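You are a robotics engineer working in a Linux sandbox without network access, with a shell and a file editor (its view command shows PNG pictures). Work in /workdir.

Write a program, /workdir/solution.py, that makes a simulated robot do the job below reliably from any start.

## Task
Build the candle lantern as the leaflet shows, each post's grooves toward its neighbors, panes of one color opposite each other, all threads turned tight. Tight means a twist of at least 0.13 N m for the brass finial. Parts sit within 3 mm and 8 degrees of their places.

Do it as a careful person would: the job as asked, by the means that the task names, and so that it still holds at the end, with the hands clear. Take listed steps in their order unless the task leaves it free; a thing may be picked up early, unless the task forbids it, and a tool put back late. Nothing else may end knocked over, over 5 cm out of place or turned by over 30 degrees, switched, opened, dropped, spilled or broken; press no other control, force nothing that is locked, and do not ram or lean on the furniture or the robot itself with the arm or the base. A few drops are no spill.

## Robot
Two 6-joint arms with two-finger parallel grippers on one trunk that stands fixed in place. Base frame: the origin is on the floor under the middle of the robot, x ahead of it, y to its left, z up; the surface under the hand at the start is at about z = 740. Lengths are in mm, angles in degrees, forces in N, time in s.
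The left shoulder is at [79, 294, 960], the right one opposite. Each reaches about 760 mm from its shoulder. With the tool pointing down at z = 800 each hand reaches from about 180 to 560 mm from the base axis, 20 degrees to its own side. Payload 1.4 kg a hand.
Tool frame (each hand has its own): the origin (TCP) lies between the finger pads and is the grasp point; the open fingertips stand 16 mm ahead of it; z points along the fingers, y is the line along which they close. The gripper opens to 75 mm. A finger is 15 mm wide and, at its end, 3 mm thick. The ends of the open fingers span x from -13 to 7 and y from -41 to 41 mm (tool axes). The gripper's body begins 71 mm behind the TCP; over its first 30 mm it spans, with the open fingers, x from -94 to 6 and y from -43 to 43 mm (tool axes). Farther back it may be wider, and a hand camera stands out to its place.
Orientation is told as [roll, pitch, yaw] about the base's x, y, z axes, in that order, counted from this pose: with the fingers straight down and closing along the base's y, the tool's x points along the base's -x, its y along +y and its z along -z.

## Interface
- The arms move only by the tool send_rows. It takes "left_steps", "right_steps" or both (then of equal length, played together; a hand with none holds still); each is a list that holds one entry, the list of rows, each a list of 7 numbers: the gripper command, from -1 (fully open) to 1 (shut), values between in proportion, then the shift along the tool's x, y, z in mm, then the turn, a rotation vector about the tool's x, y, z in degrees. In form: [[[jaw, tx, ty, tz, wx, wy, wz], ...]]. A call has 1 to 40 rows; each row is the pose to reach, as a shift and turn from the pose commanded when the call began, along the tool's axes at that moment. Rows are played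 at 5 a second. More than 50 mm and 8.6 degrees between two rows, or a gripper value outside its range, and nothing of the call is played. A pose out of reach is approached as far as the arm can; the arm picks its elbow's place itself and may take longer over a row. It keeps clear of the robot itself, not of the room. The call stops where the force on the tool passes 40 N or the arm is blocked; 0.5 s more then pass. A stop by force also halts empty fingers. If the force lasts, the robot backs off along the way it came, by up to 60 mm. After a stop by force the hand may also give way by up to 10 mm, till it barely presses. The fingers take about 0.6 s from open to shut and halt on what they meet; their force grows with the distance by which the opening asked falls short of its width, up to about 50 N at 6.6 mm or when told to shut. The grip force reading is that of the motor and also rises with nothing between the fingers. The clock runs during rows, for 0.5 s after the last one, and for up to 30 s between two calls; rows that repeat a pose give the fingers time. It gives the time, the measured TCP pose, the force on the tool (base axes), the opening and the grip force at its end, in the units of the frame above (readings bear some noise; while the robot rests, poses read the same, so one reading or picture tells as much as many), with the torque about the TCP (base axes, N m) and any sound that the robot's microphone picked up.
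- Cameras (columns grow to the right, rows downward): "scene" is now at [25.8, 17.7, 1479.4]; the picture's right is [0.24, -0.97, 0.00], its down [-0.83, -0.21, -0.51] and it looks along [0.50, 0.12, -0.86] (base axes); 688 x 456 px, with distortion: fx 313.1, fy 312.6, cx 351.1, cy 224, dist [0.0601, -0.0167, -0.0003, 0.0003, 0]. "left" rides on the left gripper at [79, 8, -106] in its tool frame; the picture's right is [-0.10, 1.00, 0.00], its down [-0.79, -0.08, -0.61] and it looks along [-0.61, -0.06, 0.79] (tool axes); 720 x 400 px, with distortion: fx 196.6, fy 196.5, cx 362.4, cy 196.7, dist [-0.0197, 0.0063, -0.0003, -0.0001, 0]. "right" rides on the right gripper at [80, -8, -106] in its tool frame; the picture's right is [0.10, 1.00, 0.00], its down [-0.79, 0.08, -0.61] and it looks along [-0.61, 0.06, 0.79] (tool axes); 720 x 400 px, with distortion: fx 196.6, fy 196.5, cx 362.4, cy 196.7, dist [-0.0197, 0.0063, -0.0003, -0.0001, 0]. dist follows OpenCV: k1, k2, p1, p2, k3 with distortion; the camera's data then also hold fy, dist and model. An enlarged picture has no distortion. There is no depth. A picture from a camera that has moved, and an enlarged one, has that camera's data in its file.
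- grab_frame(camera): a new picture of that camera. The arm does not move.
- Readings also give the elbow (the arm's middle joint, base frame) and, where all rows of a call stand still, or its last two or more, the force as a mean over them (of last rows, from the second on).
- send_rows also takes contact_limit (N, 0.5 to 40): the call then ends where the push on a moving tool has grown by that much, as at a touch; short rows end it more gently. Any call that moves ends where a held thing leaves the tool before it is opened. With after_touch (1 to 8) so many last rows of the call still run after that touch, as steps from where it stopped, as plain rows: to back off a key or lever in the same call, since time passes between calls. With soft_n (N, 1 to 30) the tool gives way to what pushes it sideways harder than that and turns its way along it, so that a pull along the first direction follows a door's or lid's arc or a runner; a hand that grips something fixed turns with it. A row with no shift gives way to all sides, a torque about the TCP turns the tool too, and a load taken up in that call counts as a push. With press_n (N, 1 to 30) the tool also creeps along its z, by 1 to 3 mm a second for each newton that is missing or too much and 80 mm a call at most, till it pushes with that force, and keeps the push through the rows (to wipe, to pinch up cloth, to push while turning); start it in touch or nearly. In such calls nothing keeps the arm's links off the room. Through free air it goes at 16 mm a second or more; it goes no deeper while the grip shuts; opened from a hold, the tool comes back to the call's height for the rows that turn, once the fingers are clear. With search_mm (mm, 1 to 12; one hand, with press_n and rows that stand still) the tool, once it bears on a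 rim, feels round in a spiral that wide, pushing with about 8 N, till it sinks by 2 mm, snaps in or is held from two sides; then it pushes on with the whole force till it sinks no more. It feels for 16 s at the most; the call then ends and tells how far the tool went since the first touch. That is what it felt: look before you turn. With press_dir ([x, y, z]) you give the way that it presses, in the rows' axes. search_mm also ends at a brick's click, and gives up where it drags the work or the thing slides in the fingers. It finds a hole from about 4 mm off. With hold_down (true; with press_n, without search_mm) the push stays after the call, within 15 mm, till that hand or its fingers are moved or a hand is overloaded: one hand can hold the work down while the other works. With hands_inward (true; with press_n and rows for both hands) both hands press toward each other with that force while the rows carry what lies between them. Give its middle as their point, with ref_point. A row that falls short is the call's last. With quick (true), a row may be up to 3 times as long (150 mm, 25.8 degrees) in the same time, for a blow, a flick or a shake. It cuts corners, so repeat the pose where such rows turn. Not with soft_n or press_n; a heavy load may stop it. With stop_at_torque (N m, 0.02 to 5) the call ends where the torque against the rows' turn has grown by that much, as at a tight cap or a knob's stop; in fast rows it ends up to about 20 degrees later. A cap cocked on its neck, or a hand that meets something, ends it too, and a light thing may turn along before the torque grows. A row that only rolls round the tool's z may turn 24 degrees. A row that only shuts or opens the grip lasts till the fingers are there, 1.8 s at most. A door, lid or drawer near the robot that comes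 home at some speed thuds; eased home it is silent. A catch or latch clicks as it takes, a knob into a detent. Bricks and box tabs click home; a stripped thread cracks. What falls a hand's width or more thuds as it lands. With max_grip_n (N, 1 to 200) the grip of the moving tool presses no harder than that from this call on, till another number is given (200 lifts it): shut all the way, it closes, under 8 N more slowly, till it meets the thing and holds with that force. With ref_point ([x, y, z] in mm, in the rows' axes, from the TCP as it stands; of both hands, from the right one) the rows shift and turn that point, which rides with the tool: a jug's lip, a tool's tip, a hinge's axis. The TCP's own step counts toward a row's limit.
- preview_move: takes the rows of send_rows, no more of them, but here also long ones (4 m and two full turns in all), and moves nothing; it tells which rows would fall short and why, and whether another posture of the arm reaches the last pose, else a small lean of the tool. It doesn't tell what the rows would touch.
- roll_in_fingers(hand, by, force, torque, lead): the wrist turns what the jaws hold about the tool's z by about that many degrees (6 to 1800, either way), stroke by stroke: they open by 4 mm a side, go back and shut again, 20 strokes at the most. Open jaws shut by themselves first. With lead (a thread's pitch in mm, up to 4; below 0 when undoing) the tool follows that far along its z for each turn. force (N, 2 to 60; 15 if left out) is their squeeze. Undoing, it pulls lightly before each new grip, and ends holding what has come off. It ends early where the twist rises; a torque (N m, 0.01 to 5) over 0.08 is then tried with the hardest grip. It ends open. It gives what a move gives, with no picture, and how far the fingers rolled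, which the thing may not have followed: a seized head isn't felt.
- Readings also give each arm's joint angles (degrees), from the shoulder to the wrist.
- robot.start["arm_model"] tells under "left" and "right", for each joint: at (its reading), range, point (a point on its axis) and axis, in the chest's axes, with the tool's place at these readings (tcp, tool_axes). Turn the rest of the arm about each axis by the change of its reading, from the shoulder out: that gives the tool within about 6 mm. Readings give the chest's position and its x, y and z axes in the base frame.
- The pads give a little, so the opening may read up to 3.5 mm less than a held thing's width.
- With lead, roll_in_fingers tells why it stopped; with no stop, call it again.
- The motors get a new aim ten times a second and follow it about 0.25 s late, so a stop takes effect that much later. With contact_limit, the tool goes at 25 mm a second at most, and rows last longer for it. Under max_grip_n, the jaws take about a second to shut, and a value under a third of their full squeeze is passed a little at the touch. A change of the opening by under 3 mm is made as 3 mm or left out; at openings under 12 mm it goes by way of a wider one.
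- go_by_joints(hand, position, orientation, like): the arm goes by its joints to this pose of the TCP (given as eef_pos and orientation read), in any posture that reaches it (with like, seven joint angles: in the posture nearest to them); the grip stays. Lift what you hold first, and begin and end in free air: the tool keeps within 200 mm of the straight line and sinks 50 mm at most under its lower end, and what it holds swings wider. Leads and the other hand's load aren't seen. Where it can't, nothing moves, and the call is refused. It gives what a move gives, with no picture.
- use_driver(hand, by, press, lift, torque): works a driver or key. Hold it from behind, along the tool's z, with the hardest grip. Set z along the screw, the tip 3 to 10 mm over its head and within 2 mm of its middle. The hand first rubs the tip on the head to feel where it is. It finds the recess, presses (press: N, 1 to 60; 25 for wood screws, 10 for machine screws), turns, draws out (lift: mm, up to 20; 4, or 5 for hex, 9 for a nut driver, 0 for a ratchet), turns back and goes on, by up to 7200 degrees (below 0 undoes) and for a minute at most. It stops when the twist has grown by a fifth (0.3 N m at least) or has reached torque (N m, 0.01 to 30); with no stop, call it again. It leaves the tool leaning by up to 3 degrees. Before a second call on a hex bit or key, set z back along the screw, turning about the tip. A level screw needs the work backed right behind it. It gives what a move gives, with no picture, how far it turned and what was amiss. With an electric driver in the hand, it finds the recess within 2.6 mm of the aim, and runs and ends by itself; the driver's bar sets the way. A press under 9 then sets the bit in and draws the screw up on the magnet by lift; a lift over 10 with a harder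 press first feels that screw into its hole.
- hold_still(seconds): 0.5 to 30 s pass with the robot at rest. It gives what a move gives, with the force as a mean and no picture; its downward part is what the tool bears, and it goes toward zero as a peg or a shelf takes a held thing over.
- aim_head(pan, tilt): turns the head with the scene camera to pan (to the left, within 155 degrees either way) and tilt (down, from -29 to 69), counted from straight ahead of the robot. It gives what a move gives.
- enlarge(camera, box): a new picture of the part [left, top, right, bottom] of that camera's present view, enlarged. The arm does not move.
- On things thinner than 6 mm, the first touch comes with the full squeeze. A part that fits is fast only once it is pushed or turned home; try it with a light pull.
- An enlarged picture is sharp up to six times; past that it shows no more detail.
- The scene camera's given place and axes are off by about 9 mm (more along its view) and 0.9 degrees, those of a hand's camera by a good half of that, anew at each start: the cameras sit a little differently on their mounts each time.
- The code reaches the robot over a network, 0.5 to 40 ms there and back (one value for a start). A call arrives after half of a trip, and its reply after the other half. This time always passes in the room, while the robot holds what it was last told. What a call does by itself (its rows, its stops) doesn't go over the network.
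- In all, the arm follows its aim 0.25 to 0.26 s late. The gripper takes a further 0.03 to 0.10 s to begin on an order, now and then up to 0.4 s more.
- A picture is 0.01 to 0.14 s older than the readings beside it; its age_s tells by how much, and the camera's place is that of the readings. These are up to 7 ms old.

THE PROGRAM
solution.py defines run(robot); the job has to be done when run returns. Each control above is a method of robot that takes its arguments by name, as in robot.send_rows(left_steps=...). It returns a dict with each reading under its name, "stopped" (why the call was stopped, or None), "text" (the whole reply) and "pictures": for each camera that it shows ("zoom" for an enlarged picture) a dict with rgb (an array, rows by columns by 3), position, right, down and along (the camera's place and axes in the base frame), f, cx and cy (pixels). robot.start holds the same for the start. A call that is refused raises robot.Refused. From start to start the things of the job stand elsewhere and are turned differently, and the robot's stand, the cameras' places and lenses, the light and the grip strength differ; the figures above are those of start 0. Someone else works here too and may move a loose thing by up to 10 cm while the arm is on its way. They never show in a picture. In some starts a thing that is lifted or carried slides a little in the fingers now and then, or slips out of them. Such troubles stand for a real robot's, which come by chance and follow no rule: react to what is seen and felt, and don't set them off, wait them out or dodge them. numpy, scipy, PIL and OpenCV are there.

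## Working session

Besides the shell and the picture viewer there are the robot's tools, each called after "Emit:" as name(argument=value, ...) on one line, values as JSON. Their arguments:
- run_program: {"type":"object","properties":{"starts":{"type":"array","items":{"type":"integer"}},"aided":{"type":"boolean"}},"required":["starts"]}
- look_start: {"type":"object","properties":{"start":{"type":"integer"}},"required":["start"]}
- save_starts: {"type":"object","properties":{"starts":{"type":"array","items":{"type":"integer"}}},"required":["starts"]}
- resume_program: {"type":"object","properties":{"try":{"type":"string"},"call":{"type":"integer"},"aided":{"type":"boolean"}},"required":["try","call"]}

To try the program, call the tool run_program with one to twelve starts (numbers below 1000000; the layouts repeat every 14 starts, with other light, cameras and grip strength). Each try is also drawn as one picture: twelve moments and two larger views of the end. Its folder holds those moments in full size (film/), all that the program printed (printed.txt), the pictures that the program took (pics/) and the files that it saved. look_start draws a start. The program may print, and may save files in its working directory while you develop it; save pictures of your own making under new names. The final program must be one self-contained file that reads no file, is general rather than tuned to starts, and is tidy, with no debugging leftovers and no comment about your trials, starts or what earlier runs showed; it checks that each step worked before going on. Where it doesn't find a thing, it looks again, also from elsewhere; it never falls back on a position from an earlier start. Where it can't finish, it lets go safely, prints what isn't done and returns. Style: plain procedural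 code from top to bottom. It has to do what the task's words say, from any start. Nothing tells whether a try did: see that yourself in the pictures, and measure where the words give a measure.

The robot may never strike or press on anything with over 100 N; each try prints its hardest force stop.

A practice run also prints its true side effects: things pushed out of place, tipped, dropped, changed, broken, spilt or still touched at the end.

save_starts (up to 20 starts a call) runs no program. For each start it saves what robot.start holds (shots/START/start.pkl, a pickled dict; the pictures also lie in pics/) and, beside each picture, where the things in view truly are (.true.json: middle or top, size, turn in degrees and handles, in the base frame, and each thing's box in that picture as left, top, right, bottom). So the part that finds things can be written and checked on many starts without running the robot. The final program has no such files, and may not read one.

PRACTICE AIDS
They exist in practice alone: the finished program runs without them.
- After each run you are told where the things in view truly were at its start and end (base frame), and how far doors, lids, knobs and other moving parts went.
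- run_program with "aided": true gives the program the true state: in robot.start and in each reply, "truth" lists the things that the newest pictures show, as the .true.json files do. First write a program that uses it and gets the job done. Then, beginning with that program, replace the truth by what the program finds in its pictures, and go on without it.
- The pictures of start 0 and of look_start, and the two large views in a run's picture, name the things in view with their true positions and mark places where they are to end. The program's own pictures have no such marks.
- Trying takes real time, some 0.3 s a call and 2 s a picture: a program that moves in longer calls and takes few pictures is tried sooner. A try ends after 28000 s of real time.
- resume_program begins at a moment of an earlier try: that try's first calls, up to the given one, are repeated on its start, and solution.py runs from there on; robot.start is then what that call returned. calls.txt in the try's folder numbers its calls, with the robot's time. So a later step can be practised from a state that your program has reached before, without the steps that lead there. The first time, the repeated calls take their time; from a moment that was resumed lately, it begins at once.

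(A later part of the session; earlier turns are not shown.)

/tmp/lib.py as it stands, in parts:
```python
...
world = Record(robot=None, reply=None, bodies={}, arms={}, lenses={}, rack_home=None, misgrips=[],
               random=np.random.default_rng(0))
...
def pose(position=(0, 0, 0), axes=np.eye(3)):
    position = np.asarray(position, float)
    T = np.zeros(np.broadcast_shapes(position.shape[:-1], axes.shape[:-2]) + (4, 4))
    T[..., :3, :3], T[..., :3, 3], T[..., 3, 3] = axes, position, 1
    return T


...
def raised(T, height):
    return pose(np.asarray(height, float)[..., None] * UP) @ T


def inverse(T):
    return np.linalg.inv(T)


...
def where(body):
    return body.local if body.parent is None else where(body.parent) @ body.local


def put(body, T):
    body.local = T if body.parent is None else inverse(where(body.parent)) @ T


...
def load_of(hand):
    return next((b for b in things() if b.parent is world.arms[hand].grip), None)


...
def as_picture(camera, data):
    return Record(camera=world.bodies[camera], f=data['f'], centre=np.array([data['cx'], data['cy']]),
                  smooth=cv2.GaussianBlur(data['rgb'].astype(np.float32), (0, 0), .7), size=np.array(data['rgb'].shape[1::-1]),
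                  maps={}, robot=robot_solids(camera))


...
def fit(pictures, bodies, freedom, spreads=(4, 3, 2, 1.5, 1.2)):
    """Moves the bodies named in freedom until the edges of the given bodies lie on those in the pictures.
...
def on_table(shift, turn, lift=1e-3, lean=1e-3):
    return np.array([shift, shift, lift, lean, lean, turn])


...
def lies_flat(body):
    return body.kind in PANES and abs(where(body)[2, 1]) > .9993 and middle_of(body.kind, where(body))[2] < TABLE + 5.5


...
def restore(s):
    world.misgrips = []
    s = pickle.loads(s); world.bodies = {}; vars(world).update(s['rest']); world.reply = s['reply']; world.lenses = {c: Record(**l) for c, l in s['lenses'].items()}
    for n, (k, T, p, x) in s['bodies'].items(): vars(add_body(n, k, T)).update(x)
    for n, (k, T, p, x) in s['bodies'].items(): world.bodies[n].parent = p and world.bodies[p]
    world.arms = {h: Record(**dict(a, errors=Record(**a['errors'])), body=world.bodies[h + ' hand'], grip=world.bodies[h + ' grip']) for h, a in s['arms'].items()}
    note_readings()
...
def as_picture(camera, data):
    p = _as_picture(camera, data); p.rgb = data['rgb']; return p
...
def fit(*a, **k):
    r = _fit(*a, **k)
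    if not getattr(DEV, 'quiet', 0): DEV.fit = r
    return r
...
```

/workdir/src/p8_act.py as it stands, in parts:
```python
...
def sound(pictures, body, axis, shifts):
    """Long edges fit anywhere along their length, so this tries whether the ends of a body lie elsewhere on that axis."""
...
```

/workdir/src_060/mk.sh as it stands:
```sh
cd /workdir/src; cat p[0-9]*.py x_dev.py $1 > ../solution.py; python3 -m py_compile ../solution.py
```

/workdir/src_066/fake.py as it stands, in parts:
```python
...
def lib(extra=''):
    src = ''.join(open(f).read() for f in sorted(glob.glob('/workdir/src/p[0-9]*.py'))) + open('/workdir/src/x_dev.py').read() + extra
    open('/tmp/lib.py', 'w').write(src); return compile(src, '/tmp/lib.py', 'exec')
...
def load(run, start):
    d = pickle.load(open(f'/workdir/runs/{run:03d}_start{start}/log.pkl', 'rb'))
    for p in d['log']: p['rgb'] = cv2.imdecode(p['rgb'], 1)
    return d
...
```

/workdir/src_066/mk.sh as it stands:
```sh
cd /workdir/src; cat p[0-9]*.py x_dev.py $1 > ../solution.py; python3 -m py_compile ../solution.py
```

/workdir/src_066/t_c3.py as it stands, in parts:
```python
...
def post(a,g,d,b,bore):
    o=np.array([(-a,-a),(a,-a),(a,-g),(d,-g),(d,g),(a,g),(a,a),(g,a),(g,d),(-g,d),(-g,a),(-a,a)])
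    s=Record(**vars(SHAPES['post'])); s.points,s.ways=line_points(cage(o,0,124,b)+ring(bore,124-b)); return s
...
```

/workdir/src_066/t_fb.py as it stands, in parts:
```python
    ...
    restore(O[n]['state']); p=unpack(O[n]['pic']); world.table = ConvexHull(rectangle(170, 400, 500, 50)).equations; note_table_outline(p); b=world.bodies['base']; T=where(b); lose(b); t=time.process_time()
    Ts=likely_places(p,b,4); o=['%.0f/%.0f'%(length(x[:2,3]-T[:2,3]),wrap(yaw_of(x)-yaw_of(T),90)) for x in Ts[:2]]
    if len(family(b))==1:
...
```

```bash
cd /workdir/src; grep -n "def lies_flat" -A 6 p*.py; grep -n "lies_flat" p*.py; cat t_lk.py; cat t_n.py; sed -n 78,100p p8_act.py; diff <(cat ../src_066/p[0-9]*.py) <(cat p[0-9]*.py)
```

```text
p6z_hunt.py:185:def lies_flat(body):
p6z_hunt.py-186-    return body.kind in PANES and abs(where(body)[2, 1]) > .9993 and middle_of(body.kind, where(body))[2] < TABLE + 5.5
p6z_hunt.py-187-
p6z_hunt.py-188-
p6z_hunt.py-189-def foot_travel(body, T):
p6z_hunt.py-190-    """The ends of a post look alike; its foot is likely the one that lies nearer to where the foot was."""
p6z_hunt.py-191-    return length(T[:2, 3] - body.last[:2, 3]) if body.kind == 'post' and body.last is not None else 0
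p6z_hunt.py:185:def lies_flat(body):
p6z_hunt.py:207:    elif lies_flat(body):
p7_plan.py:145:    if lies_flat(body):
p8_act.py:10:    if lies_flat(body):
p8x_push.py:69:    if lies_flat(body) and not stopped:
p9_job.py:151:        moved = set_aside(body) or lies_flat(body) and raise_pane(body) or body.parent is None and nudge(body)
# re-run logged looks offline: t_lk.py run:start:call...   or  t_lk.py rack run start...
from fake import *
exec(lib())
settle=lambda h:None
def relook(e):
    restore(e['after']); pics={p['cam']:as_picture(p['cam'], dict(p, rgb=cv2.imdecode(p['rgb'],1))) for p in e['pics']}
    globals()['snap']=lambda c,p,pad=0: pics[c]
    h,s=e['args'][0],e['args'][1] and world.bodies[e['args'][1]]; b=load_of(h) or s; T=where(b); t=time.time()
    try: look(h,s); r='ok'
    except Trouble as x: r=str(x)
    except KeyError as x: r='nopic'
    return '%s %s %s %.1fs'%(b.name, r, to_six(inverse(T)@where(b)), time.time()-t)
if sys.argv[1]=='rack':
    for S in sys.argv[3:]:
        d=pickle.load(open(f'/workdir/runs/{int(sys.argv[2]):03d}_start{S}/log.pkl','rb'))
        for e in d['log']:
            if e['f']=='look' and str(e['args'][1]).startswith('pane') and pickle.loads(e['after'])['bodies'][e['args'][1]][2]=='rack':
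                restore(e['after']); b=world.bodies[e['args'][1]]; T=b.local; t=time.time()
                pics=[as_picture(p['cam'], dict(p, rgb=cv2.imdecode(p['rgb'],1))) for p in e['pics']]
                s0=fit(pics,[b],{b.name:(2,.3,.3,.2,.2,.3)},(3,2,1.2)).support[0]; b.local=T
                sound(pics,b,0,np.linspace(-33,33,22)); print(S,e['call'],b.name,'%.2f'%s0,to_six(inverse(T)@b.local)[:1],'%.1fs'%(time.time()-t),end=' | ')
        print()
else:
  for a in sys.argv[1:]:
    run,S,c=map(int,a.split(':'))
    d=pickle.load(open(f'/workdir/runs/{run:03d}_start{S}/log.pkl','rb'))
    e=min([e for e in d['log'] if e['f']=='look'],key=lambda e:abs(e['call']+3-c)); print(a,relook(e))
# dry run of the planning on all layouts with a kinematic robot and perfect sight
from fake import *
exec(lib()); command=_command
draw_out=lambda h,s:(slide_to(h,upright(spot(load_of(h)),yaw_of(where(load_of(h))))@grasp_of(h),3),slide_to(h,raised(aim_of(h),40))); settle=lambda h:None; look=lambda h,s:None; face_grooves=lambda p,b:0; rest=lambda s=.5:None; resurvey=lambda s=None:None
_sj=set_jaws
def set_jaws(h,o,rows=1,**k):
    _sj(h,o,rows,**k)
    if o==0: world.robot.grip=HANDLING[world.next.kind].width; world.robot.r[h+'_grip_width']=world.robot.grip; world.reply=world.robot.r; note_readings()
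_carry=carry
def carry(body,goal,plan):
    world.next=body; g=plan.grasp; world.o+=' %s:%s%d/%.0f%s'%(body.kind[:2],plan.hand[0],np.degrees(np.arccos(-g[2,2]+1e-9*np.sign(g[2,2]))),plan.cost,'*' if goal.direct else '' if goal.parent else '^'); world.elbow=180; _carry(body,goal,plan); body.local=plan.target; world.o+='!E%d'%world.elbow if world.elbow<40 else ''
_play=play
def play(h,j,*a,**k):
    if load_of(h) or a or k: world.elbow=min(getattr(world,'elbow',180),np.min(j[:,2]))
    return _play(h,j,*a,**k)
_watch=watch
def watch(h,p,a,q=None,ignore=()):
    _watch(h,p,a,q,ignore); v=spot(world.bodies[h])-p.mean(0); 
def regroup(s): raise SystemError
def screw_down(f):
    p=plan_strokes(f); world.o+=' %s%d'%(p.hand[0],p.angle); f.tight=True
import resource
_fp=fit_panes
def fit_panes(kind):
    n=len(in_lantern(*PANES)); pickle.dump(state(),open('/workdir/cases/L%d_%d.st'%(S,n),'wb')); return _fp(kind)
STEPS[4]=('',fit_panes,'pink pane'); STEPS[5]=('',fit_panes,'teal pane')
for S in map(int,sys.argv[1:]):
    R=Fake(S,globals()); begin(R); t=time.time(); from_truth(R.start['truth']); world.o=''
    world.table=ConvexHull(rectangle(350,600,560,50) if S!=8 else np.array([(285,-35),(700,380),(1000,0),(400,-700),(150,-500)])).equations
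    if S==8: world.table=pickle.loads(pickle.load(open('/tmp/s36.pkl','rb')))['rest']['table']
    for n in ('frame','cup','candle'):
        if n not in world.bodies: add_body(n,n,upright((420,-380,740)))
    try:
        for h in SIDE: park(h)
        world.rack_home=None; world.site=choose_site()
        for _,step,*a in STEPS: persist(step,*a)
    except SystemError as e: world.o+=' FAIL '
    print('L%d'%S,world.site[:2],'%ds'%(time.time()-t),'sim %d'%R.r['clock'],'%dMB'%(resource.getrusage(0).ru_maxrss//1024),world.o,flush=True)
            if subject and subject.kind in PANES and root.kind != 'base':
                for axis in (0, 2) if subject.fallen else (0,):
                    sound(pictures, subject, axis, np.linspace(-33, 33, 22))
            return pictures
        for name, local in before.items():
            world.bodies[name].local = local
    raise Trouble('the %s is not where it was' % missing[0].name, missing[0])


def grips(hand, body):
    """Whether the fingers stand as far apart as they do on this body."""
    width = HANDLING[body.kind].width
    return max(width - 4.2, 2.2) < world.arms[hand].opening


def check_hold(hand):
    """Notices a load that has left the fingers."""
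    load = load_of(hand)
    if load and not grips(hand, load):
        lose(load)
        load.dropped = True
        raise Trouble('the %s slipped out of the fingers' % load.name)

433c433
<                                 last=None, hints=[], sought=False, fallen=False, dropped=False, tight=False)
---
>                                 last=None, hints=[], sought=False, fallen=False, dropped=False, tight=False, tipped=0)
2066a2067
>     straighten = pose() if body.fallen else upright(spot(body), yaw_of(start)) @ inverse(start)
2095c2096
<             tops = raised(picks[free], np.maximum(hovers[free], lift))
---
>             tops = raised(straighten @ picks[free], np.maximum(hovers[free], lift))
2135c2136
<         return np.array([1, .3, 1e-3, 1.5, .1, .2])
---
>         return np.array([5 if unsure else 1, .3, 1e-3, 1.5, .1, .2])
2139,2146c2140,2149
< def sound_height(pictures, post):
<     """The long edges of a post fit at any height, so this tries whether its ends lie lower."""
<     start, local, tries = where(post), post.local, []
<     for drop in (0, 5, 10, 15):
<         put(post, raised(start, -drop))
<         support = fit(pictures, [post], {post.name: on_table(.3, .3, 2, .2)}, (3, 2, 1.2)).support[2]
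<         tries.append((support, post.local) if drop else (support + .25, local))
<     post.local = max(tries, key=lambda pair: pair[0])[1]
---
> def sound(pictures, body, axis, shifts):
>     """Long edges fit anywhere along their length, so this tries whether the ends of a body lie elsewhere on that axis."""
>     local, freedom, tries = body.local, np.array([.3, .3, .3, .2, .2, .3]), []
>     freedom[axis] = 2
>     for shift in (0, *shifts):
>         body.local = local @ pose(shift * np.eye(3)[axis])
>         result = fit(pictures, [body], {body.name: freedom}, (3, 2, 1.2))
>         merit = result.support[axis] + 2 * result.overall
>         tries.append((merit, body.local) if shift else (merit + .3, local))
>     body.local = max(tries, key=lambda pair: pair[0])[1]
2184c2187
<             search(pictures, held, arm.grip, SLIDE * doubt * (.5, .6, .9, .6, .8, .6), 5, 400)
---
>             search(pictures, held, arm.grip, SLIDE * doubt * (doubt * .6, .6, .9, .6, .8, .6), 5, 400)
2193c2196,2199
<                 sound_height(pictures, post)
---
>                 sound(pictures, post, 2, (-5, -10, -15))
>             if subject and subject.kind in PANES and root.kind != 'base':
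>                 for axis in (0, 2) if subject.fallen else (0,):
>                     sound(pictures, subject, axis, np.linspace(-33, 33, 22))
2395,2398c2401,2410
<     """Joint angles that lift the hand straight up until it and its load are free, and whether the arm reaches so far."""
<     load, heights = load_of(hand), np.arange(1, 220, 6.)
<     least = max(lift_height(load) if load else 0, TABLE + 150 - hand_pose(hand)[2, 3])
<     joints = joints_for(hand, raised(hand_pose(hand), heights))
---
>     """Joint angles that lift the hand straight up until it and its load are free, and whether the arm reaches so far.
> 
>     An empty hand leans outward where that keeps it within reach.
>     """
>     load, T, heights = load_of(hand), hand_pose(hand), np.arange(1, 220, 6.)
>     least = max(lift_height(load) if load else 0, TABLE + 150 - T[2, 3])
>     leans = np.minimum(np.arange(1 if load else 20), heights[:, None] / 3)
>     axes = about(unit(np.cross(T[:3, 3] - shoulder(hand), UP)), leans) @ T[:3, :3]
>     joints = joints_for(hand, raised(pose(T[:3, 3], axes), heights[:, None]))
>     joints = joints[np.arange(len(heights)), (np.minimum(slack(hand, joints), 10) - leans / 4).argmax(1)]
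2460a2473
>     skims = points[0, 2] < TABLE + 3 and room_on_table(points[0]) > 0
2471c2484
<                 best = Record(hand=hand, path=paths[g], hover=hover, on_table=points[0, 2] < TABLE + 3, cost=cost)
---
>                 best = Record(hand=hand, path=paths[g], hover=hover, skims=skims, cost=cost)
2491c2504
<     if plan.on_table:
---
>     if plan.skims:
2544a2558
> BRINK = 28.
2622a2637
>         steps += np.maximum(BRINK - room_on_table(as_points(middles)), 0) / 8
2657a2673,2684
> def draw_in(pane):
>     """Pushes a pane that juts out over the table's edge back from outside. Gives whether there was a way."""
>     middle, turn = as_numbers(where(pane))
>     outward = world.table[(world.table @ (middle.real, middle.imag, 1)).argmax(), :2] @ (1, 1j)
>     reach = 1 / np.abs(((outward / turn).real, (outward / turn).imag) / PANE_CORNERS[0]).max()
>     distances = np.linspace(reach + 11, room_on_table(as_points(middle)) + 12, 9)
>     plan = plan_push(pane, as_points(middle + outward * distances, .5))
>     if plan:
>         push(pane, plan, pose(as_points(outward * (distances[-1] - reach - 4), -TABLE)))
>     return bool(plan)
> 
> 
2659c2686,2689
<     """Pushes the far end of a pane with a fingertip: first against the wall, then up until the pane stands."""
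---
>     """Pushes the far end of a pane with a fingertip: first against the wall, then up until the pane stands.
> 
>     One that has fallen back is pushed a little farther the next time.
>     """
2684c2714,2715
<     follow(tipping(wall(), plan.axes, np.arange(78, 90.1, 1), 0))
---
>     follow(tipping(wall(), plan.axes, np.linspace(78, 90.5 + min(pane.tipped, 3), 14), 0))
>     pane.tipped += 1
2693a2725,2726
>     if room_on_table(middle_of(pane.kind, where(pane))) < BRINK and draw_in(pane):
>         return True
3078c3111
<     for _ in range(50):
---
>     for _ in range(80):
3086c3119
<             if troubles > 11:
---
>             if troubles > 14:
```

```bash
cd /workdir/src; cat > /tmp/e.py <<'EOF'
import re
s=open('p8_act.py').read()
s=s.replace("for axis in (0, 2) if subject.fallen else (0,):","for axis in (0, 2) if lies_flat(subject) else (0,):")
open('p8_act.py','w').write(s)
EOF
python3 /tmp/e.py; sh mk.sh; ls ../runs | tail -25
cat > /tmp/t_post.py <<'EOF'
import sys; sys.path.insert(0,'/workdir/src')
from fake import *
exec(lib())
def old(pictures, post):
    start, local, tries = where(post), post.local, []
    for drop in (0, 5, 10, 15):
        put(post, raised(start, -drop))
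        support = fit(pictures, [post], {post.name: on_table(.3, .3, 2, .2)}, (3, 2, 1.2)).support[2]
        tries.append((support, post.local) if drop else (support + .25, local))
    post.local = max(tries, key=lambda pair: pair[0])[1]
for a in sys.argv[1:]:
    run,S=map(int,a.split(':'))
    d=pickle.load(open(f'/workdir/runs/{run:03d}_start{S}/log.pkl','rb'))
    out=[]
    for e in d['log']:
        if e['f']!='look': continue
        try: restore(e['after'])
        except Exception as x: continue
        h,s=e['args'][0],e['args'][1] and world.bodies.get(e['args'][1])
        pics=None
        for b in (load_of(h),s):
            if b and b.kind=='post' and not b.fallen:
                pics=pics or [as_picture(p['cam'], dict(p, rgb=cv2.imdecode(p['rgb'],1))) for p in e['pics']]
                L=b.local; res=[]
                for off in (0,7,14):
                    b.local=L@pose((0,0,off)); sound(pics,b,2,(-5,-10,-15)); n=(inverse(L)@b.local)[2,3]
                    b.local=L@pose((0,0,off)); old(pics,b); o=(inverse(L)@b.local)[2,3]
                    res.append('%.0f/%.0f'%(n,o))
                b.local=L
                out.append('%d%s %s'%(e['call'],'h' if b is load_of(h) else 's',' '.join(res)))
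    print(a,' | '.join(out),flush=True)
EOF
timeout 500 python3 /tmp/t_post.py 69:184 69:187 69:178
```

```text
066_start165
066_start166
067_start157
067_start171
067_start185
068_start167
068_start168
068_start169
068_start170
068_start172
068_start173
068_start174
068_start175
068_start176
068_start177
069_start178
069_start179
069_start180
069_start181
069_start182
069_start183
069_start184
069_start186
069_start187
069_start188
69:184 239s 0/0 -0/-0 -0/-0 | 256h 0/0 7/7 -0/-0 | 262h 0/0 7/7 -0/-0 | 268h 0/0 7/7 -0/-0 | 274h 0/0 7/7 -0/-0 | 282s 0/0 0/0 -0/-0 | 289s 0/0 0/0 -0/-0 | 306h 0/0 7/7 -0/-0 | 312h 0/0 7/7 -0/-0 | 318h 0/0 7/7 -0/-0 | 326s 0/0 7/7 -0/-0 | 333s 0/0 0/0 -0/-0 | 403s -0/-0 0/0 -0/-0 | 415h 0/0 -2/-2 -2/-2 | 421h 0/0 2/2 -0/-0 | 427h 0/0 7/7 -0/-0 | 433h 0/0 -2/-2 -0/-0 | 439h 0/0 7/7 14/-0 | 447s 0/0 0/0 -0/-0 | 454s 0/0 0/0 -0/-0 | 471h 0/0 0/0 -0/-0 | 477h 0/0 7/7 -0/-0 | 483h 0/0 7/7 -0/-0 | 489h 0/0 7/7 -0/-0 | 495h 0/0 0/0 -0/-0 | 503s 0/0 0/0 -0/-0 | 509s 0/0 0/0 -0/-0 | 518h -0/-0 0/0 0/0 | 524s 0/0 0/0 -0/-0
69:187 245s 0/0 0/0 -0/-0 | 262h 0/0 0/7 -0/-0 | 268h 0/0 0/0 -0/-0 | 274h 0/0 0/-0 -0/-0 | 280h 0/0 7/7 -0/-0 | 288s 0/0 0/0 -0/-0 | 295s 0/0 0/0 -0/0 | 312h 0/0 7/7 -0/-0 | 318h 0/0 7/7 0/0 | 324h 0/0 7/7 0/0 | 332s 0/0 1/1 -0/14 | 339s 0/0 0/0 -0/-0 | 368h -0/-0 7/7 -1/-1 | 374h 0/0 7/7 -0/-0 | 380h 0/0 1/1 14/14 | 388s 0/0 7/7 -0/-0 | 395s 0/0 0/-0 -0/-0 | 412h 0/0 7/7 -1/-1 | 418h 0/0 -1/0 -1/-1 | 424h -0/-0 7/7 14/14 | 432s 0/0 0/0 -0/-0 | 439s 0/0 -0/-0 -0/-0 | 448h 0/0 7/7 -0/-0 | 454s 0/0 -0/-0 -0/-0
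69:178 279s 0/0 0/0 -0/-0 | 350s 0/0 0/-0 -0/-0 | 362h 0/0 0/0 14/14 | 368h 0/0 0/0 -0/14 | 374h -0/-0 0/0 -0/-0 | 381h 0/0 0/7 -0/-0 | 389s 0/0 7/7 -0/-0 | 396s 0/0 7/7 -0/-0 | 413h 0/0 0/0 14/14 | 419h -0/-0 0/0 14/14 | 425h 0/0 0/0 14/14 | 431h 0/0 0/0 -0/-0 | 437h 0/0 0/0 14/14 | 445s 0/0 0/0 -0/-0 | 451s 0/0 7/7 -0/0 | 468h -0/-0 0/0 -0/-0 | 474h 0/0 0/0 -0/-0 | 480h 0/0 0/0 -0/-0 | 486h 0/0 0/0 -0/-0 | 492h 0/0 0/0 -0/-0 | 500s 0/0 7/7 -0/-0 | 507s 0/0 -3/-3 -0/-0 | 524h 0/0 0/0 -0/-0 | 530h 0/0 0/0 -0/-0 | 536h -0/-0 0/0 -0/-0 | 542h 0/0 0/0 -0/-0 | 550s 0/0 7/7 -0/-0 | 557s 0/0 -0/-0 -0/-0 | 566h 0/0 7/7 -0/-0 | 572s 0/0 -0/-0 -0/-0
```

```bash
cd /workdir/src; timeout 500 python3 t_n.py 3 | cut -c1-400; cat p[0-9]*.py > ../solution.py; cd ..; awk 'length>130{print FILENAME": "FNR}' solution.py; python3 - <<'EOF'
import ast,re,collections
s=open('/workdir/solution.py').read()
t=ast.parse(s)
names=collections.Counter(n.id for n in ast.walk(t) if isinstance(n,ast.Name) and isinstance(n.ctx,ast.Load))
defs=[n.name for n in t.body if isinstance(n,(ast.FunctionDef,ast.ClassDef))]
print('dups',[k for k,v in collections.Counter(defs).items() if v>1])
print('unused defs',[d for d in defs if not names[d]])
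consts=[x.id for n in t.body if isinstance(n,ast.Assign) for tg in n.targets for x in ast.walk(tg) if isinstance(x,ast.Name)]
print('unused consts',[c for c in consts if not names[c]])
imports=[a.asname or a.name for n in t.body if isinstance(n,(ast.Import,ast.ImportFrom)) for a in n.names]
print('imports',imports,[i for i in imports if not names[i]])
for f in [n for n in ast.walk(t) if isinstance(n,ast.FunctionDef)]:
    st={n.id for n in ast.walk(f) if isinstance(n,ast.Name) and isinstance(n.ctx,ast.Store)}|{a.arg for a in f.args.args}
    ld={n.id for n in ast.walk(f) if isinstance(n,ast.Name) and isinstance(n.ctx,ast.Load)}
    u=st-ld-{'_'}
    if u: print(f.name,u)
import builtins
alld=set(defs)|set(consts)|set(imports)|set(dir(builtins))|{n.id for n in ast.walk(t) if isinstance(n,ast.Name) and isinstance(n.ctx,ast.Store)}|{n.arg for n in ast.walk(t) if isinstance(n,ast.arg)}|{n.name for n in ast.walk(t) if isinstance(n,(ast.FunctionDef,ast.ExceptHandler))}
print('undefined',set(names)-alld)
print(re.findall(r'open\(|pickle|truth|time\.sleep',s))
EOF
grep -n "#" solution.py | head -30; grep -n "print(" solution.py
```

```text
L3 [330.  10.] 44s sim 690 180MB  fr:r10/4^ fi:l15/4^ ba:l20/0^ cu:l25/2 ca:r30/1 po:r25/1 po:l35/1 po:r55/2 po:r35/4 po:r20/1* pi:l25/1 pi:l35/3 ra:l20/3* te:l25/1 te:l50/1 ra:l40/1* fr:r10/1 fi:l15/2 fi:r15/2 fi:r35/2 fi:r40/3 l210 r210 l210 r210
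dups []
unused defs []
unused consts []
imports ['suppress', 'lru_cache', 'Record', 'cv2', 'np', 'least_squares', 'dijkstra', 'ConvexHull', 'cKDTree', 'Rotation'] []
undefined set()
[]
25:# The usual size and the spread of an arm's errors, in the order of arm_errors.
46:# Pictures that show too little can make a fit or a plan fail; that is met like any other trouble.
50:# ---------------------------------------------------------------- poses
136:# ---------------------------------------------------------------- arms
241:# ---------------------------------------------------------------- shapes
242:# A shape has convex solids (for hiding, colour and clearance) and the edges that show in pictures.
255:# The places of the parts in the lantern. A finial's is where it stands on its rod before it is turned.
425:# ---------------------------------------------------------------- the model of the table
426:# A body lies at the pose "local" in its parent: on the table, in a holder, in the lantern or in a hand.
492:# ---------------------------------------------------------------- moving
853:# ---------------------------------------------------------------- pictures
1054:# Colours beside the table's, as the logarithms of brightness, red over green and green over blue: mean and spread.
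1179:# ---------------------------------------------------------------- finding things
1461:# ---------------------------------------------------------------- calibration
1554:# ---------------------------------------------------------------- finding things again, also parts that have fallen
1556:# By how much a part may lean when it rests on something level.
1903:# ---------------------------------------------------------------- planning a grip
2120:# ---------------------------------------------------------------- taking and placing
2122:# How far a load may have slid in the fingers: across them, toward a finger and downward, and its turns about these ways.
2445:# ---------------------------------------------------------------- pushing parts that cannot be gripped
2551:# ---------------------------------------------------------------- raising a pane that lies flat
2552:# Such a pane is too wide for the fingers. It is pushed to a side of the lantern and tipped up against that.
2553:# Points on the table are complex numbers here, and so are turns.
2742:# ---------------------------------------------------------------- screwing a finial down
2834:# ---------------------------------------------------------------- the job
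2440:            print(trouble)
2733:    if any(length(footprint(b, where(b))[:, None, :2] - lane[:, :2]).min() < 75 and set_aside(b, lane) for b in light):
2825:            print('The %s is tight at %.2f N m.' % (finial.name, twist))
2857:def footprint(body, T):
2918:    costs = (length(sites - SITE_MIDDLE) / 70) ** 2 + 100. * (room_on_table(footprint(base, pose(sites))).min(-1) < 12)
2930:    return np.abs(footprint(body, where(body)) - sites[..., None, :])[..., :2].max(-1).min(-1) - 70
3019:    points = footprint(rack, ways)
3121:            print('Trying again:', trouble)
3132:                print('The %s hand:' % hand, trouble)
3158:        print('Giving up: %s. Not done: %s.' % (trouble, '; '.join(undone)))
```

```bash
cd /workdir; cp solution.py solution_070.py; rm -rf src_070; mkdir src_070; cp src/p[0-9]*.py src_070/; df -h /workdir | tail -1; free -m
```

```text
/dev/vda        252G   38G   44G  46% /
               total        used        free      shared  buff/cache   available
Mem:            3984         437        3166          13         688        3547
Swap:              0           0           0
```

Emit:
run_program(starts=[189,190,191,192,193,194,195,196,197,198])

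```text
start 189: the program ran to its end; ended at 2128 s after 1582 calls; force stops 0; side effects: none; picture: runs/070_start189/film.png
truly, at the start (base frame, mm): lantern base middle [537.0, 142.0, 820.0], turned 167.0 degrees; grooved post middle [541.0, -66.0, 814.0], turned -90.0 degrees; grooved post middle [541.0, -116.0, 814.0], turned -90.0 degrees; grooved post middle [541.0, -166.0, 814.0], turned -90.0 degrees; grooved post middle [541.0, -216.0, 814.0], turned -90.0 degrees; candle cup middle [392.0, 95.0, 749.0], turned -143.0 degrees; pillar candle middle [353.0, 245.0, 774.0], turned -18.0 degrees; pink pane middle [376.0, 385.0, 808.0], turned -104.0 degrees; teal pane middle [463.0, 363.0, 808.0], turned -104.0 degrees; pink pane middle [424.0, 373.0, 808.0], turned -104.0 degrees; teal pane middle [512.0, 352.0, 808.0], turned -104.0 degrees; top frame middle [367.0, -109.0, 745.0], turned -29.0 degrees; brass finial middle [591.0, -10.0, 752.0], turned 81.0 degrees; brass finial middle [481.0, -351.0, 752.0], turned 77.0 degrees; brass finial middle [638.0, -138.0, 752.0], turned -148.0 degrees; brass finial middle [458.0, -239.0, 752.0], turned 77.0 degrees
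truly, at the end (base frame, mm): lantern base middle [324.0, -43.0, 820.0], turned -179.0 degrees; grooved post middle [373.0, 7.0, 818.0], turned -180.0 degrees; grooved post middle [374.0, -93.0, 818.0], turned 90.0 degrees; grooved post middle [275.0, -94.0, 818.0], turned 0.0 degrees; grooved post middle [274.0, 6.0, 818.0], turned -89.0 degrees; candle cup middle [323.0, -43.0, 765.0], turned -98.0 degrees; pillar candle middle [325.0, -43.0, 794.0], turned -33.0 degrees; pink pane middle [274.0, -44.0, 820.0], turned 91.0 degrees; teal pane middle [323.0, 6.0, 820.0], turned -179.0 degrees; pink pane middle [374.0, -43.0, 820.0], turned 91.0 degrees; teal pane middle [325.0, -93.0, 820.0], turned -179.0 degrees; top frame middle [325.0, -43.0, 885.0], turned -179.0 degrees; brass finial middle [273.0, 6.0, 902.0], turned 131.0 degrees; brass finial middle [375.0, -93.0, 902.0], turned 76.0 degrees; brass finial middle [373.0, 7.0, 902.0], turned -78.0 degrees; brass finial middle [275.0, -94.0, 902.0], turned 161.0 degrees
The finial 0 is tight at 0.28 N m.
The finial 1 is tight at 0.28 N m.
The finial 2 is tight at 0.27 N m.
The finial 3 is tight at 0.27 N m.

start 190: the program ran to its end; ended at 2102 s after 1641 calls; force stops 0; side effects: none; picture: runs/070_start190/film.png
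truly, at the start (base frame, mm): lantern base middle [452.0, -3.0, 820.0], turned 28.0 degrees; grooved post middle [484.0, -216.0, 814.0], turned -135.0 degrees; grooved post middle [449.0, -251.0, 814.0], turned -135.0 degrees; grooved post middle [414.0, -286.0, 814.0], turned -135.0 degrees; grooved post middle [378.0, -322.0, 814.0], turned -135.0 degrees; candle cup middle [527.0, 169.0, 749.0], turned -65.0 degrees; pillar candle middle [589.0, 97.0, 774.0], turned -176.0 degrees; pink pane middle [676.0, 180.0, 808.0], turned -137.0 degrees; teal pane middle [737.0, 114.0, 808.0], turned -137.0 degrees; pink pane middle [710.0, 143.0, 808.0], turned -137.0 degrees; teal pane middle [771.0, 77.0, 808.0], turned -137.0 degrees; top frame middle [630.0, -103.0, 745.0], turned -137.0 degrees; brass finial middle [549.0, -263.0, 752.0], turned -54.0 degrees; brass finial middle [309.0, -297.0, 752.0], turned 71.0 degrees; brass finial middle [354.0, -241.0, 752.0], turned -80.0 degrees; brass finial middle [367.0, -88.0, 752.0], turned 34.0 degrees
truly, at the end (base frame, mm): lantern base middle [397.0, -10.0, 820.0], turned 0.0 degrees; grooved post middle [347.0, 40.0, 818.0], turned -91.0 degrees; grooved post middle [447.0, 39.0, 818.0], turned 180.0 degrees; grooved post middle [447.0, -60.0, 818.0], turned 90.0 degrees; grooved post middle [348.0, -60.0, 818.0], turned -1.0 degrees; candle cup middle [396.0, -11.0, 765.0], turned -81.0 degrees; pillar candle middle [397.0, -11.0, 794.0], turned 123.0 degrees; pink pane middle [348.0, -10.0, 820.0], turned 90.0 degrees; teal pane middle [398.0, 39.0, 820.0], turned 180.0 degrees; pink pane middle [448.0, -11.0, 820.0], turned 90.0 degrees; teal pane middle [397.0, -60.0, 820.0], turned 180.0 degrees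; top frame middle [397.0, -10.0, 885.0], turned 180.0 degrees; brass finial middle [447.0, -60.0, 902.0], turned -7.0 degrees; brass finial middle [348.0, 40.0, 902.0], turned 29.0 degrees; brass finial middle [347.0, -60.0, 902.0], turned -122.0 degrees; brass finial middle [448.0, 40.0, 902.0], turned 77.0 degrees
The finial 0 is tight at 0.24 N m.
The finial 1 is tight at 0.24 N m.
The finial 2 is tight at 0.25 N m.
The finial 3 is tight at 0.27 N m.

start 191: the program ran to its end; ended at 2047 s after 1556 calls; force stops 0; side effects: none; picture: runs/070_start191/film.png
truly, at the start (base frame, mm): lantern base middle [525.0, 218.0, 820.0], turned -74.0 degrees; grooved post middle [657.0, 64.0, 814.0], turned -88.0 degrees; grooved post middle [659.0, 14.0, 814.0], turned -88.0 degrees; grooved post middle [660.0, -36.0, 814.0], turned -88.0 degrees; grooved post middle [662.0, -86.0, 814.0], turned -88.0 degrees; candle cup middle [369.0, 228.0, 749.0], turned 46.0 degrees; pillar candle middle [653.0, 265.0, 774.0], turned -115.0 degrees; pink pane middle [444.0, 423.0, 808.0], turned -91.0 degrees; teal pane middle [534.0, 422.0, 808.0], turned -91.0 degrees; pink pane middle [494.0, 423.0, 808.0], turned -91.0 degrees; teal pane middle [584.0, 421.0, 808.0], turned -91.0 degrees; top frame middle [411.0, -42.0, 745.0], turned 37.0 degrees; brass finial middle [439.0, -261.0, 752.0], turned 37.0 degrees; brass finial middle [458.0, -206.0, 752.0], turned 67.0 degrees; brass finial middle [562.0, -198.0, 752.0], turned -97.0 degrees; brass finial middle [386.0, -202.0, 752.0], turned -137.0 degrees
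truly, at the end (base frame, mm): lantern base middle [364.0, 6.0, 820.0], turned -93.0 degrees; grooved post middle [416.0, 53.0, 818.0], turned 176.0 degrees; grooved post middle [411.0, -46.0, 818.0], turned 85.0 degrees; grooved post middle [311.0, -41.0, 818.0], turned -4.0 degrees; grooved post middle [316.0, 59.0, 818.0], turned -92.0 degrees; candle cup middle [364.0, 6.0, 765.0], turned 28.0 degrees; pillar candle middle [364.0, 6.0, 794.0], turned -133.0 degrees; pink pane middle [367.0, 57.0, 820.0], turned 177.0 degrees; teal pane middle [314.0, 9.0, 820.0], turned 87.0 degrees; pink pane middle [361.0, -43.0, 820.0], turned 177.0 degrees; teal pane middle [414.0, 4.0, 820.0], turned 87.0 degrees; top frame middle [364.0, 7.0, 885.0], turned -93.0 degrees; brass finial middle [311.0, -41.0, 902.0], turned 145.0 degrees; brass finial middle [416.0, 54.0, 902.0], turned 56.0 degrees; brass finial middle [317.0, 59.0, 902.0], turned -78.0 degrees; brass finial middle [411.0, -46.0, 902.0], turned -154.0 degrees
The finial 0 is tight at 0.23 N m.
The finial 1 is tight at 0.24 N m.
The finial 2 is tight at 0.21 N m.
The finial 3 is tight at 0.26 N m.

start 192: the program ran to its end; ended at 1987 s after 1461 calls; force stops 0; side effects: none; picture: runs/070_start192/film.png
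truly, at the start (base frame, mm): lantern base middle [523.0, 227.0, 820.0], turned -132.0 degrees; grooved post middle [642.0, 71.0, 814.0], turned -86.0 degrees; grooved post middle [646.0, 21.0, 814.0], turned -86.0 degrees; grooved post middle [650.0, -29.0, 814.0], turned -86.0 degrees; grooved post middle [654.0, -78.0, 814.0], turned -86.0 degrees; candle cup middle [636.0, 424.0, 749.0], turned 68.0 degrees; pillar candle middle [301.0, 248.0, 774.0], turned 84.0 degrees; pink pane middle [381.0, 461.0, 808.0], turned -70.0 degrees; teal pane middle [466.0, 492.0, 808.0], turned -70.0 degrees; pink pane middle [428.0, 478.0, 808.0], turned -70.0 degrees; teal pane middle [513.0, 509.0, 808.0], turned -70.0 degrees; top frame middle [387.0, -61.0, 745.0], turned 168.0 degrees; brass finial middle [553.0, 74.0, 752.0], turned -77.0 degrees; brass finial middle [566.0, -185.0, 752.0], turned 51.0 degrees; brass finial middle [618.0, -169.0, 752.0], turned 171.0 degrees; brass finial middle [493.0, -280.0, 752.0], turned -21.0 degrees
truly, at the end (base frame, mm): lantern base middle [322.0, 2.0, 820.0], turned 179.0 degrees; grooved post middle [373.0, 52.0, 818.0], turned 178.0 degrees; grooved post middle [372.0, -49.0, 818.0], turned 87.0 degrees; grooved post middle [273.0, 53.0, 818.0], turned -91.0 degrees; grooved post middle [271.0, -47.0, 818.0], turned 0.0 degrees; candle cup middle [322.0, 2.0, 765.0], turned -53.0 degrees; pillar candle middle [323.0, 1.0, 794.0], turned -5.0 degrees; pink pane middle [272.0, 2.0, 820.0], turned 89.0 degrees; teal pane middle [323.0, 52.0, 820.0], turned 180.0 degrees; pink pane middle [373.0, 1.0, 820.0], turned 90.0 degrees; teal pane middle [321.0, -48.0, 820.0], turned 180.0 degrees; top frame middle [322.0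, 2.0, 885.0], turned -1.0 degrees; brass finial middle [373.0, 51.0, 902.0], turned -167.0 degrees; brass finial middle [372.0, -49.0, 902.0], turned 41.0 degrees; brass finial middle [273.0, 53.0, 902.0], turned -112.0 degrees; brass finial middle [272.0, -47.0, 902.0], turned 119.0 degrees
Trying again: the finial 2 slipped out of the fingers
The finial 0 is tight at 0.24 N m.
The finial 1 is tight at 0.27 N m.
The finial 2 is tight at 0.24 N m.
The finial 3 is tight at 0.25 N m.

start 193: the program ran to its end; ended at 2045 s after 1508 calls; force stops 0; side effects: none; picture: runs/070_start193/film.png
truly, at the start (base frame, mm): lantern base middle [507.0, 20.0, 820.0], turned -2.0 degrees; grooved post middle [573.0, -107.0, 814.0], turned -103.0 degrees; grooved post middle [561.0, -155.0, 814.0], turned -103.0 degrees; grooved post middle [550.0, -204.0, 814.0], turned -103.0 degrees; grooved post middle [539.0, -253.0, 814.0], turned -103.0 degrees; candle cup middle [376.0, 111.0, 749.0], turned -21.0 degrees; pillar candle middle [591.0, 154.0, 774.0], turned 103.0 degrees; pink pane middle [354.0, 264.0, 808.0], turned -86.0 degrees; teal pane middle [444.0, 270.0, 808.0], turned -86.0 degrees; pink pane middle [404.0, 267.0, 808.0], turned -86.0 degrees; teal pane middle [494.0, 273.0, 808.0], turned -86.0 degrees; top frame middle [414.0, -166.0, 745.0], turned -6.0 degrees; brass finial middle [360.0, -14.0, 752.0], turned -110.0 degrees; brass finial middle [524.0, -318.0, 752.0], turned 106.0 degrees; brass finial middle [294.0, -269.0, 752.0], turned -84.0 degrees; brass finial middle [457.0, -299.0, 752.0], turned -2.0 degrees
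truly, at the end (base frame, mm): lantern base middle [330.0, -29.0, 820.0], turned 0.0 degrees; grooved post middle [379.0, 21.0, 818.0], turned -180.0 degrees; grooved post middle [280.0, -80.0, 818.0], turned 2.0 degrees; grooved post middle [279.0, 20.0, 818.0], turned -90.0 degrees; grooved post middle [379.0, -79.0, 818.0], turned 90.0 degrees; candle cup middle [330.0, -29.0, 765.0], turned 53.0 degrees; pillar candle middle [330.0, -29.0, 794.0], turned 59.0 degrees; pink pane middle [279.0, -29.0, 820.0], turned -90.0 degrees; teal pane middle [328.0, 21.0, 820.0], turned 0.0 degrees; pink pane middle [379.0, -29.0, 820.0], turned -90.0 degrees; teal pane middle [330.0, -79.0, 820.0], turned 0.0 degrees; top frame middle [331.0, -29.0, 885.0], turned -90.0 degrees; brass finial middle [279.0, 21.0, 902.0], turned -122.0 degrees; brass finial middle [379.0, 21.0, 902.0], turned 65.0 degrees; brass finial middle [280.0, -79.0, 902.0], turned -62.0 degrees; brass finial middle [380.0, -79.0, 902.0], turned -58.0 degrees
The finial 0 is tight at 0.27 N m.
The finial 1 is tight at 0.27 N m.
The finial 2 is tight at 0.35 N m.
The finial 3 is tight at 0.25 N m.

start 194: the program ran to its end; ended at 2076 s after 1509 calls; force stops 0; side effects: none; picture: runs/070_start194/film.png
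truly, at the start (base frame, mm): lantern base middle [538.0, 110.0, 820.0], turned -97.0 degrees; grooved post middle [536.0, -26.0, 814.0], turned -105.0 degrees; grooved post middle [523.0, -74.0, 814.0], turned -105.0 degrees; grooved post middle [510.0, -123.0, 814.0], turned -105.0 degrees; grooved post middle [497.0, -171.0, 814.0], turned -105.0 degrees; candle cup middle [628.0, 265.0, 749.0], turned -110.0 degrees; pillar candle middle [508.0, 232.0, 774.0], turned -51.0 degrees; pink pane middle [352.0, 385.0, 808.0], turned -89.0 degrees; teal pane middle [442.0, 387.0, 808.0], turned -89.0 degrees; pink pane middle [402.0, 386.0, 808.0], turned -89.0 degrees; teal pane middle [492.0, 388.0, 808.0], turned -89.0 degrees; top frame middle [368.0, 140.0, 745.0], turned 0.0 degrees; brass finial middle [459.0, -293.0, 752.0], turned -135.0 degrees; brass finial middle [399.0, 1.0, 752.0], turned 124.0 degrees; brass finial middle [390.0, -208.0, 752.0], turned 57.0 degrees; brass finial middle [726.0, -100.0, 752.0], turned -170.0 degrees
truly, at the end (base frame, mm): lantern base middle [355.0, -38.0, 820.0], turned -92.0 degrees; grooved post middle [406.0, 10.0, 818.0], turned 177.0 degrees; grooved post middle [306.0, 14.0, 818.0], turned -93.0 degrees; grooved post middle [403.0, -89.0, 818.0], turned 88.0 degrees; grooved post middle [303.0, -87.0, 818.0], turned -2.0 degrees; pillar candle middle [355.0, -39.0, 794.0], turned -67.0 degrees; pink pane middle [304.0, -36.0, 820.0], turned 88.0 degrees; teal pane middle [357.0, 12.0, 820.0], turned 178.0 degrees; pink pane middle [405.0, -40.0, 820.0], turned 88.0 degrees; teal pane middle [352.0, -88.0, 820.0], turned 178.0 degrees; top frame middle [355.0, -38.0, 885.0], turned -2.0 degrees; brass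 finial middle [303.0, -86.0, 902.0], turned -9.0 degrees; brass finial middle [307.0, 14.0, 902.0], turned -40.0 degrees; brass finial middle [403.0, -90.0, 902.0], turned -114.0 degrees; brass finial middle [406.0, 10.0, 902.0], turned 134.0 degrees
Trying again: the finial 1 slipped out of the fingers
The finial 0 is tight at 0.25 N m.
The finial 1 is tight at 0.29 N m.
The finial 2 is tight at 0.26 N m.
The finial 3 is tight at 0.28 N m.

start 195: the program ran to its end; ended at 2031 s after 1501 calls; force stops 0; side effects: none; picture: runs/070_start195/film.png
truly, at the start (base frame, mm): lantern base middle [511.0, -9.0, 820.0], turned 14.0 degrees; grooved post middle [538.0, -160.0, 814.0], turned -87.0 degrees; grooved post middle [541.0, -210.0, 814.0], turned -87.0 degrees; grooved post middle [543.0, -260.0, 814.0], turned -87.0 degrees; grooved post middle [545.0, -310.0, 814.0], turned -87.0 degrees; candle cup middle [328.0, 93.0, 749.0], turned 105.0 degrees; pillar candle middle [633.0, 135.0, 774.0], turned -76.0 degrees; pink pane middle [352.0, 291.0, 808.0], turned -95.0 degrees; teal pane middle [442.0, 283.0, 808.0], turned -95.0 degrees; pink pane middle [402.0, 287.0, 808.0], turned -95.0 degrees; teal pane middle [492.0, 279.0, 808.0], turned -95.0 degrees; top frame middle [379.0, -190.0, 745.0], turned -95.0 degrees; brass finial middle [359.0, -35.0, 752.0], turned -170.0 degrees; brass finial middle [441.0, -414.0, 752.0], turned -19.0 degrees; brass finial middle [496.0, -437.0, 752.0], turned 78.0 degrees; brass finial middle [337.0, -335.0, 752.0], turned 4.0 degrees
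truly, at the end (base frame, mm): lantern base middle [330.0, 5.0, 820.0], turned -2.0 degrees; grooved post middle [382.0, 53.0, 818.0], turned 179.0 degrees; grooved post middle [279.0, -43.0, 818.0], turned -2.0 degrees; grooved post middle [378.0, -47.0, 818.0], turned 86.0 degrees; grooved post middle [282.0, 56.0, 818.0], turned -92.0 degrees; candle cup middle [331.0, 5.0, 765.0], turned -56.0 degrees; pillar candle middle [330.0, 4.0, 794.0], turned -93.0 degrees; pink pane middle [280.0, 6.0, 820.0], turned 88.0 degrees; teal pane middle [331.0, 55.0, 820.0], turned 178.0 degrees; pink pane middle [380.0, 2.0, 820.0], turned 88.0 degrees; teal pane middle [328.0, -45.0, 820.0], turned 178.0 degrees; top frame middle [331.0, 4.0, 885.0], turned -2.0 degrees; brass finial middle [279.0, -43.0, 902.0], turned -161.0 degrees; brass finial middle [282.0, 57.0, 902.0], turned 114.0 degrees; brass finial middle [379.0, -47.0, 902.0], turned 143.0 degrees; brass finial middle [382.0, 53.0, 902.0], turned 99.0 degrees
Trying again: the cup is not where it was
The finial 0 is tight at 0.25 N m.
The finial 1 is tight at 0.30 N m.
The finial 2 is tight at 0.25 N m.
The finial 3 is tight at 0.26 N m.

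start 196: the program ran to its end; ended at 1990 s after 1529 calls; force stops 0; side effects: none; picture: runs/070_start196/film.png
truly, at the start (base frame, mm): lantern base middle [500.0, 213.0, 820.0], turned -87.0 degrees; grooved post middle [552.0, 37.0, 814.0], turned -85.0 degrees; grooved post middle [556.0, -13.0, 814.0], turned -85.0 degrees; grooved post middle [561.0, -62.0, 814.0], turned -85.0 degrees; grooved post middle [565.0, -112.0, 814.0], turned -85.0 degrees; candle cup middle [604.0, 373.0, 749.0], turned -162.0 degrees; pillar candle middle [349.0, 234.0, 774.0], turned 71.0 degrees; pink pane middle [370.0, 373.0, 808.0], turned -53.0 degrees; teal pane middle [442.0, 427.0, 808.0], turned -53.0 degrees; pink pane middle [410.0, 403.0, 808.0], turned -53.0 degrees; teal pane middle [482.0, 456.0, 808.0], turned -53.0 degrees; top frame middle [356.0, -18.0, 745.0], turned -120.0 degrees; brass finial middle [415.0, -203.0, 752.0], turned -11.0 degrees; brass finial middle [615.0, 93.0, 752.0], turned 78.0 degrees; brass finial middle [497.0, -207.0, 752.0], turned 117.0 degrees; brass finial middle [669.0, -161.0, 752.0], turned -103.0 degrees
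truly, at the end (base frame, mm): lantern base middle [323.0, 12.0, 820.0], turned -92.0 degrees; grooved post middle [275.0, 63.0, 818.0], turned -93.0 degrees; grooved post middle [374.0, 60.0, 818.0], turned 178.0 degrees; grooved post middle [371.0, -40.0, 818.0], turned 88.0 degrees; grooved post middle [271.0, -36.0, 818.0], turned -2.0 degrees; candle cup middle [324.0, 12.0, 765.0], turned -150.0 degrees; pillar candle middle [323.0, 11.0, 794.0], turned 24.0 degrees; pink pane middle [273.0, 13.0, 820.0], turned -92.0 degrees; teal pane middle [324.0, 61.0, 820.0], turned -2.0 degrees; pink pane middle [372.0, 9.0, 820.0], turned -92.0 degrees; teal pane middle [322.0, -39.0, 820.0], turned -2.0 degrees; top frame middle [323.0, 12.0, 885.0], turned -2.0 degrees; brass finial middle [371.0, -40.0, 902.0], turned -10.0 degrees; brass finial middle [271.0, -37.0, 902.0], turned 33.0 degrees; brass finial middle [275.0, 63.0, 902.0], turned 164.0 degrees; brass finial middle [375.0, 60.0, 902.0], turned -127.0 degrees
The finial 0 is tight at 0.29 N m.
The finial 1 is tight at 0.30 N m.
The finial 2 is tight at 0.26 N m.
The finial 3 is tight at 0.29 N m.

start 197: the program ran to its end; ended at 2079 s after 1555 calls; force stops 0; side effects: none; picture: runs/070_start197/film.png
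truly, at the start (base frame, mm): lantern base middle [401.0, 233.0, 820.0], turned -101.0 degrees; grooved post middle [513.0, 48.0, 814.0], turned -91.0 degrees; grooved post middle [513.0, -2.0, 814.0], turned -91.0 degrees; grooved post middle [512.0, -52.0, 814.0], turned -91.0 degrees; grooved post middle [512.0, -102.0, 814.0], turned -91.0 degrees; candle cup middle [355.0, 416.0, 749.0], turned 167.0 degrees; pillar candle middle [551.0, 306.0, 774.0], turned -147.0 degrees; pink pane middle [436.0, 419.0, 808.0], turned -77.0 degrees; teal pane middle [524.0, 440.0, 808.0], turned -77.0 degrees; pink pane middle [485.0, 430.0, 808.0], turned -77.0 degrees; teal pane middle [572.0, 451.0, 808.0], turned -77.0 degrees; top frame middle [297.0, 17.0, 745.0], turned 29.0 degrees; brass finial middle [580.0, -179.0, 752.0], turned -103.0 degrees; brass finial middle [219.0, 195.0, 752.0], turned -147.0 degrees; brass finial middle [548.0, 149.0, 752.0], turned 161.0 degrees; brass finial middle [365.0, -193.0, 752.0], turned -101.0 degrees
truly, at the end (base frame, mm): lantern base middle [302.0, -5.0, 820.0], turned 179.0 degrees; grooved post middle [353.0, 45.0, 818.0], turned 179.0 degrees; grooved post middle [351.0, -56.0, 818.0], turned 89.0 degrees; grooved post middle [251.0, -54.0, 818.0], turned -3.0 degrees; grooved post middle [253.0, 46.0, 818.0], turned -91.0 degrees; candle cup middle [302.0, -5.0, 765.0], turned 2.0 degrees; pillar candle middle [302.0, -4.0, 794.0], turned -178.0 degrees; pink pane middle [252.0, -3.0, 820.0], turned 89.0 degrees; teal pane middle [304.0, 45.0, 820.0], turned 179.0 degrees; pink pane middle [352.0, -6.0, 820.0], turned 89.0 degrees; teal pane middle [301.0, -54.0, 820.0], turned 179.0 degrees; top frame middle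 [302.0, -4.0, 885.0], turned -1.0 degrees; brass finial middle [253.0, 46.0, 902.0], turned -143.0 degrees; brass finial middle [251.0, -54.0, 902.0], turned 55.0 degrees; brass finial middle [353.0, 44.0, 902.0], turned 133.0 degrees; brass finial middle [351.0, -56.0, 902.0], turned -157.0 degrees
The finial 0 is tight at 0.27 N m.
The finial 1 is tight at 0.28 N m.
The finial 2 is tight at 0.23 N m.
The finial 3 is tight at 0.26 N m.

start 198: the program ran to its end; ended at 2004 s after 1473 calls; force stops 0; side effects: none; picture: runs/070_start198/film.png
truly, at the start (base frame, mm): lantern base middle [549.0, 161.0, 820.0], turned 162.0 degrees; grooved post middle [492.0, -31.0, 814.0], turned -76.0 degrees; grooved post middle [504.0, -80.0, 814.0], turned -76.0 degrees; grooved post middle [516.0, -128.0, 814.0], turned -76.0 degrees; grooved post middle [529.0, -177.0, 814.0], turned -76.0 degrees; candle cup middle [402.0, 99.0, 749.0], turned -118.0 degrees; pillar candle middle [617.0, -24.0, 774.0], turned -141.0 degrees; pink pane middle [279.0, 323.0, 808.0], turned -86.0 degrees; teal pane middle [369.0, 330.0, 808.0], turned -86.0 degrees; pink pane middle [329.0, 327.0, 808.0], turned -86.0 degrees; teal pane middle [419.0, 333.0, 808.0], turned -86.0 degrees; top frame middle [378.0, -382.0, 745.0], turned -92.0 degrees; brass finial middle [528.0, -282.0, 752.0], turned 38.0 degrees; brass finial middle [356.0, -205.0, 752.0], turned -63.0 degrees; brass finial middle [368.0, 7.0, 752.0], turned -160.0 degrees; brass finial middle [670.0, -237.0, 752.0], turned -174.0 degrees
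truly, at the end (base frame, mm): lantern base middle [306.0, -43.0, 820.0], turned 179.0 degrees; grooved post middle [256.0, 7.0, 818.0], turned -91.0 degrees; grooved post middle [255.0, -92.0, 818.0], turned -1.0 degrees; grooved post middle [355.0, -94.0, 818.0], turned 88.0 degrees; candle cup middle [306.0, -42.0, 765.0], turned -75.0 degrees; pillar candle middle [307.0, -43.0, 794.0], turned -165.0 degrees; pink pane middle [355.0, -44.0, 820.0], turned 90.0 degrees; teal pane middle [306.0, -93.0, 820.0], turned 180.0 degrees; pink pane middle [256.0, -43.0, 820.0], turned 89.0 degrees; teal pane middle [306.0, 7.0, 820.0], turned 179.0 degrees; top frame middle [306.0, -43.0, 885.0], turned 89.0 degrees; brass finial middle [355.0, -94.0, 902.0], turned 24.0 degrees; brass finial middle [356.0, 6.0, 902.0], turned -32.0 degrees; brass finial middle [255.0, -92.0, 902.0], turned -155.0 degrees; brass finial middle [256.0, 8.0, 902.0], turned -96.0 degrees
The finial 0 is tight at 0.26 N m.
The finial 1 is tight at 0.32 N m.
The finial 2 is tight at 0.31 N m.
The finial 3 is tight at 0.26 N m.
```

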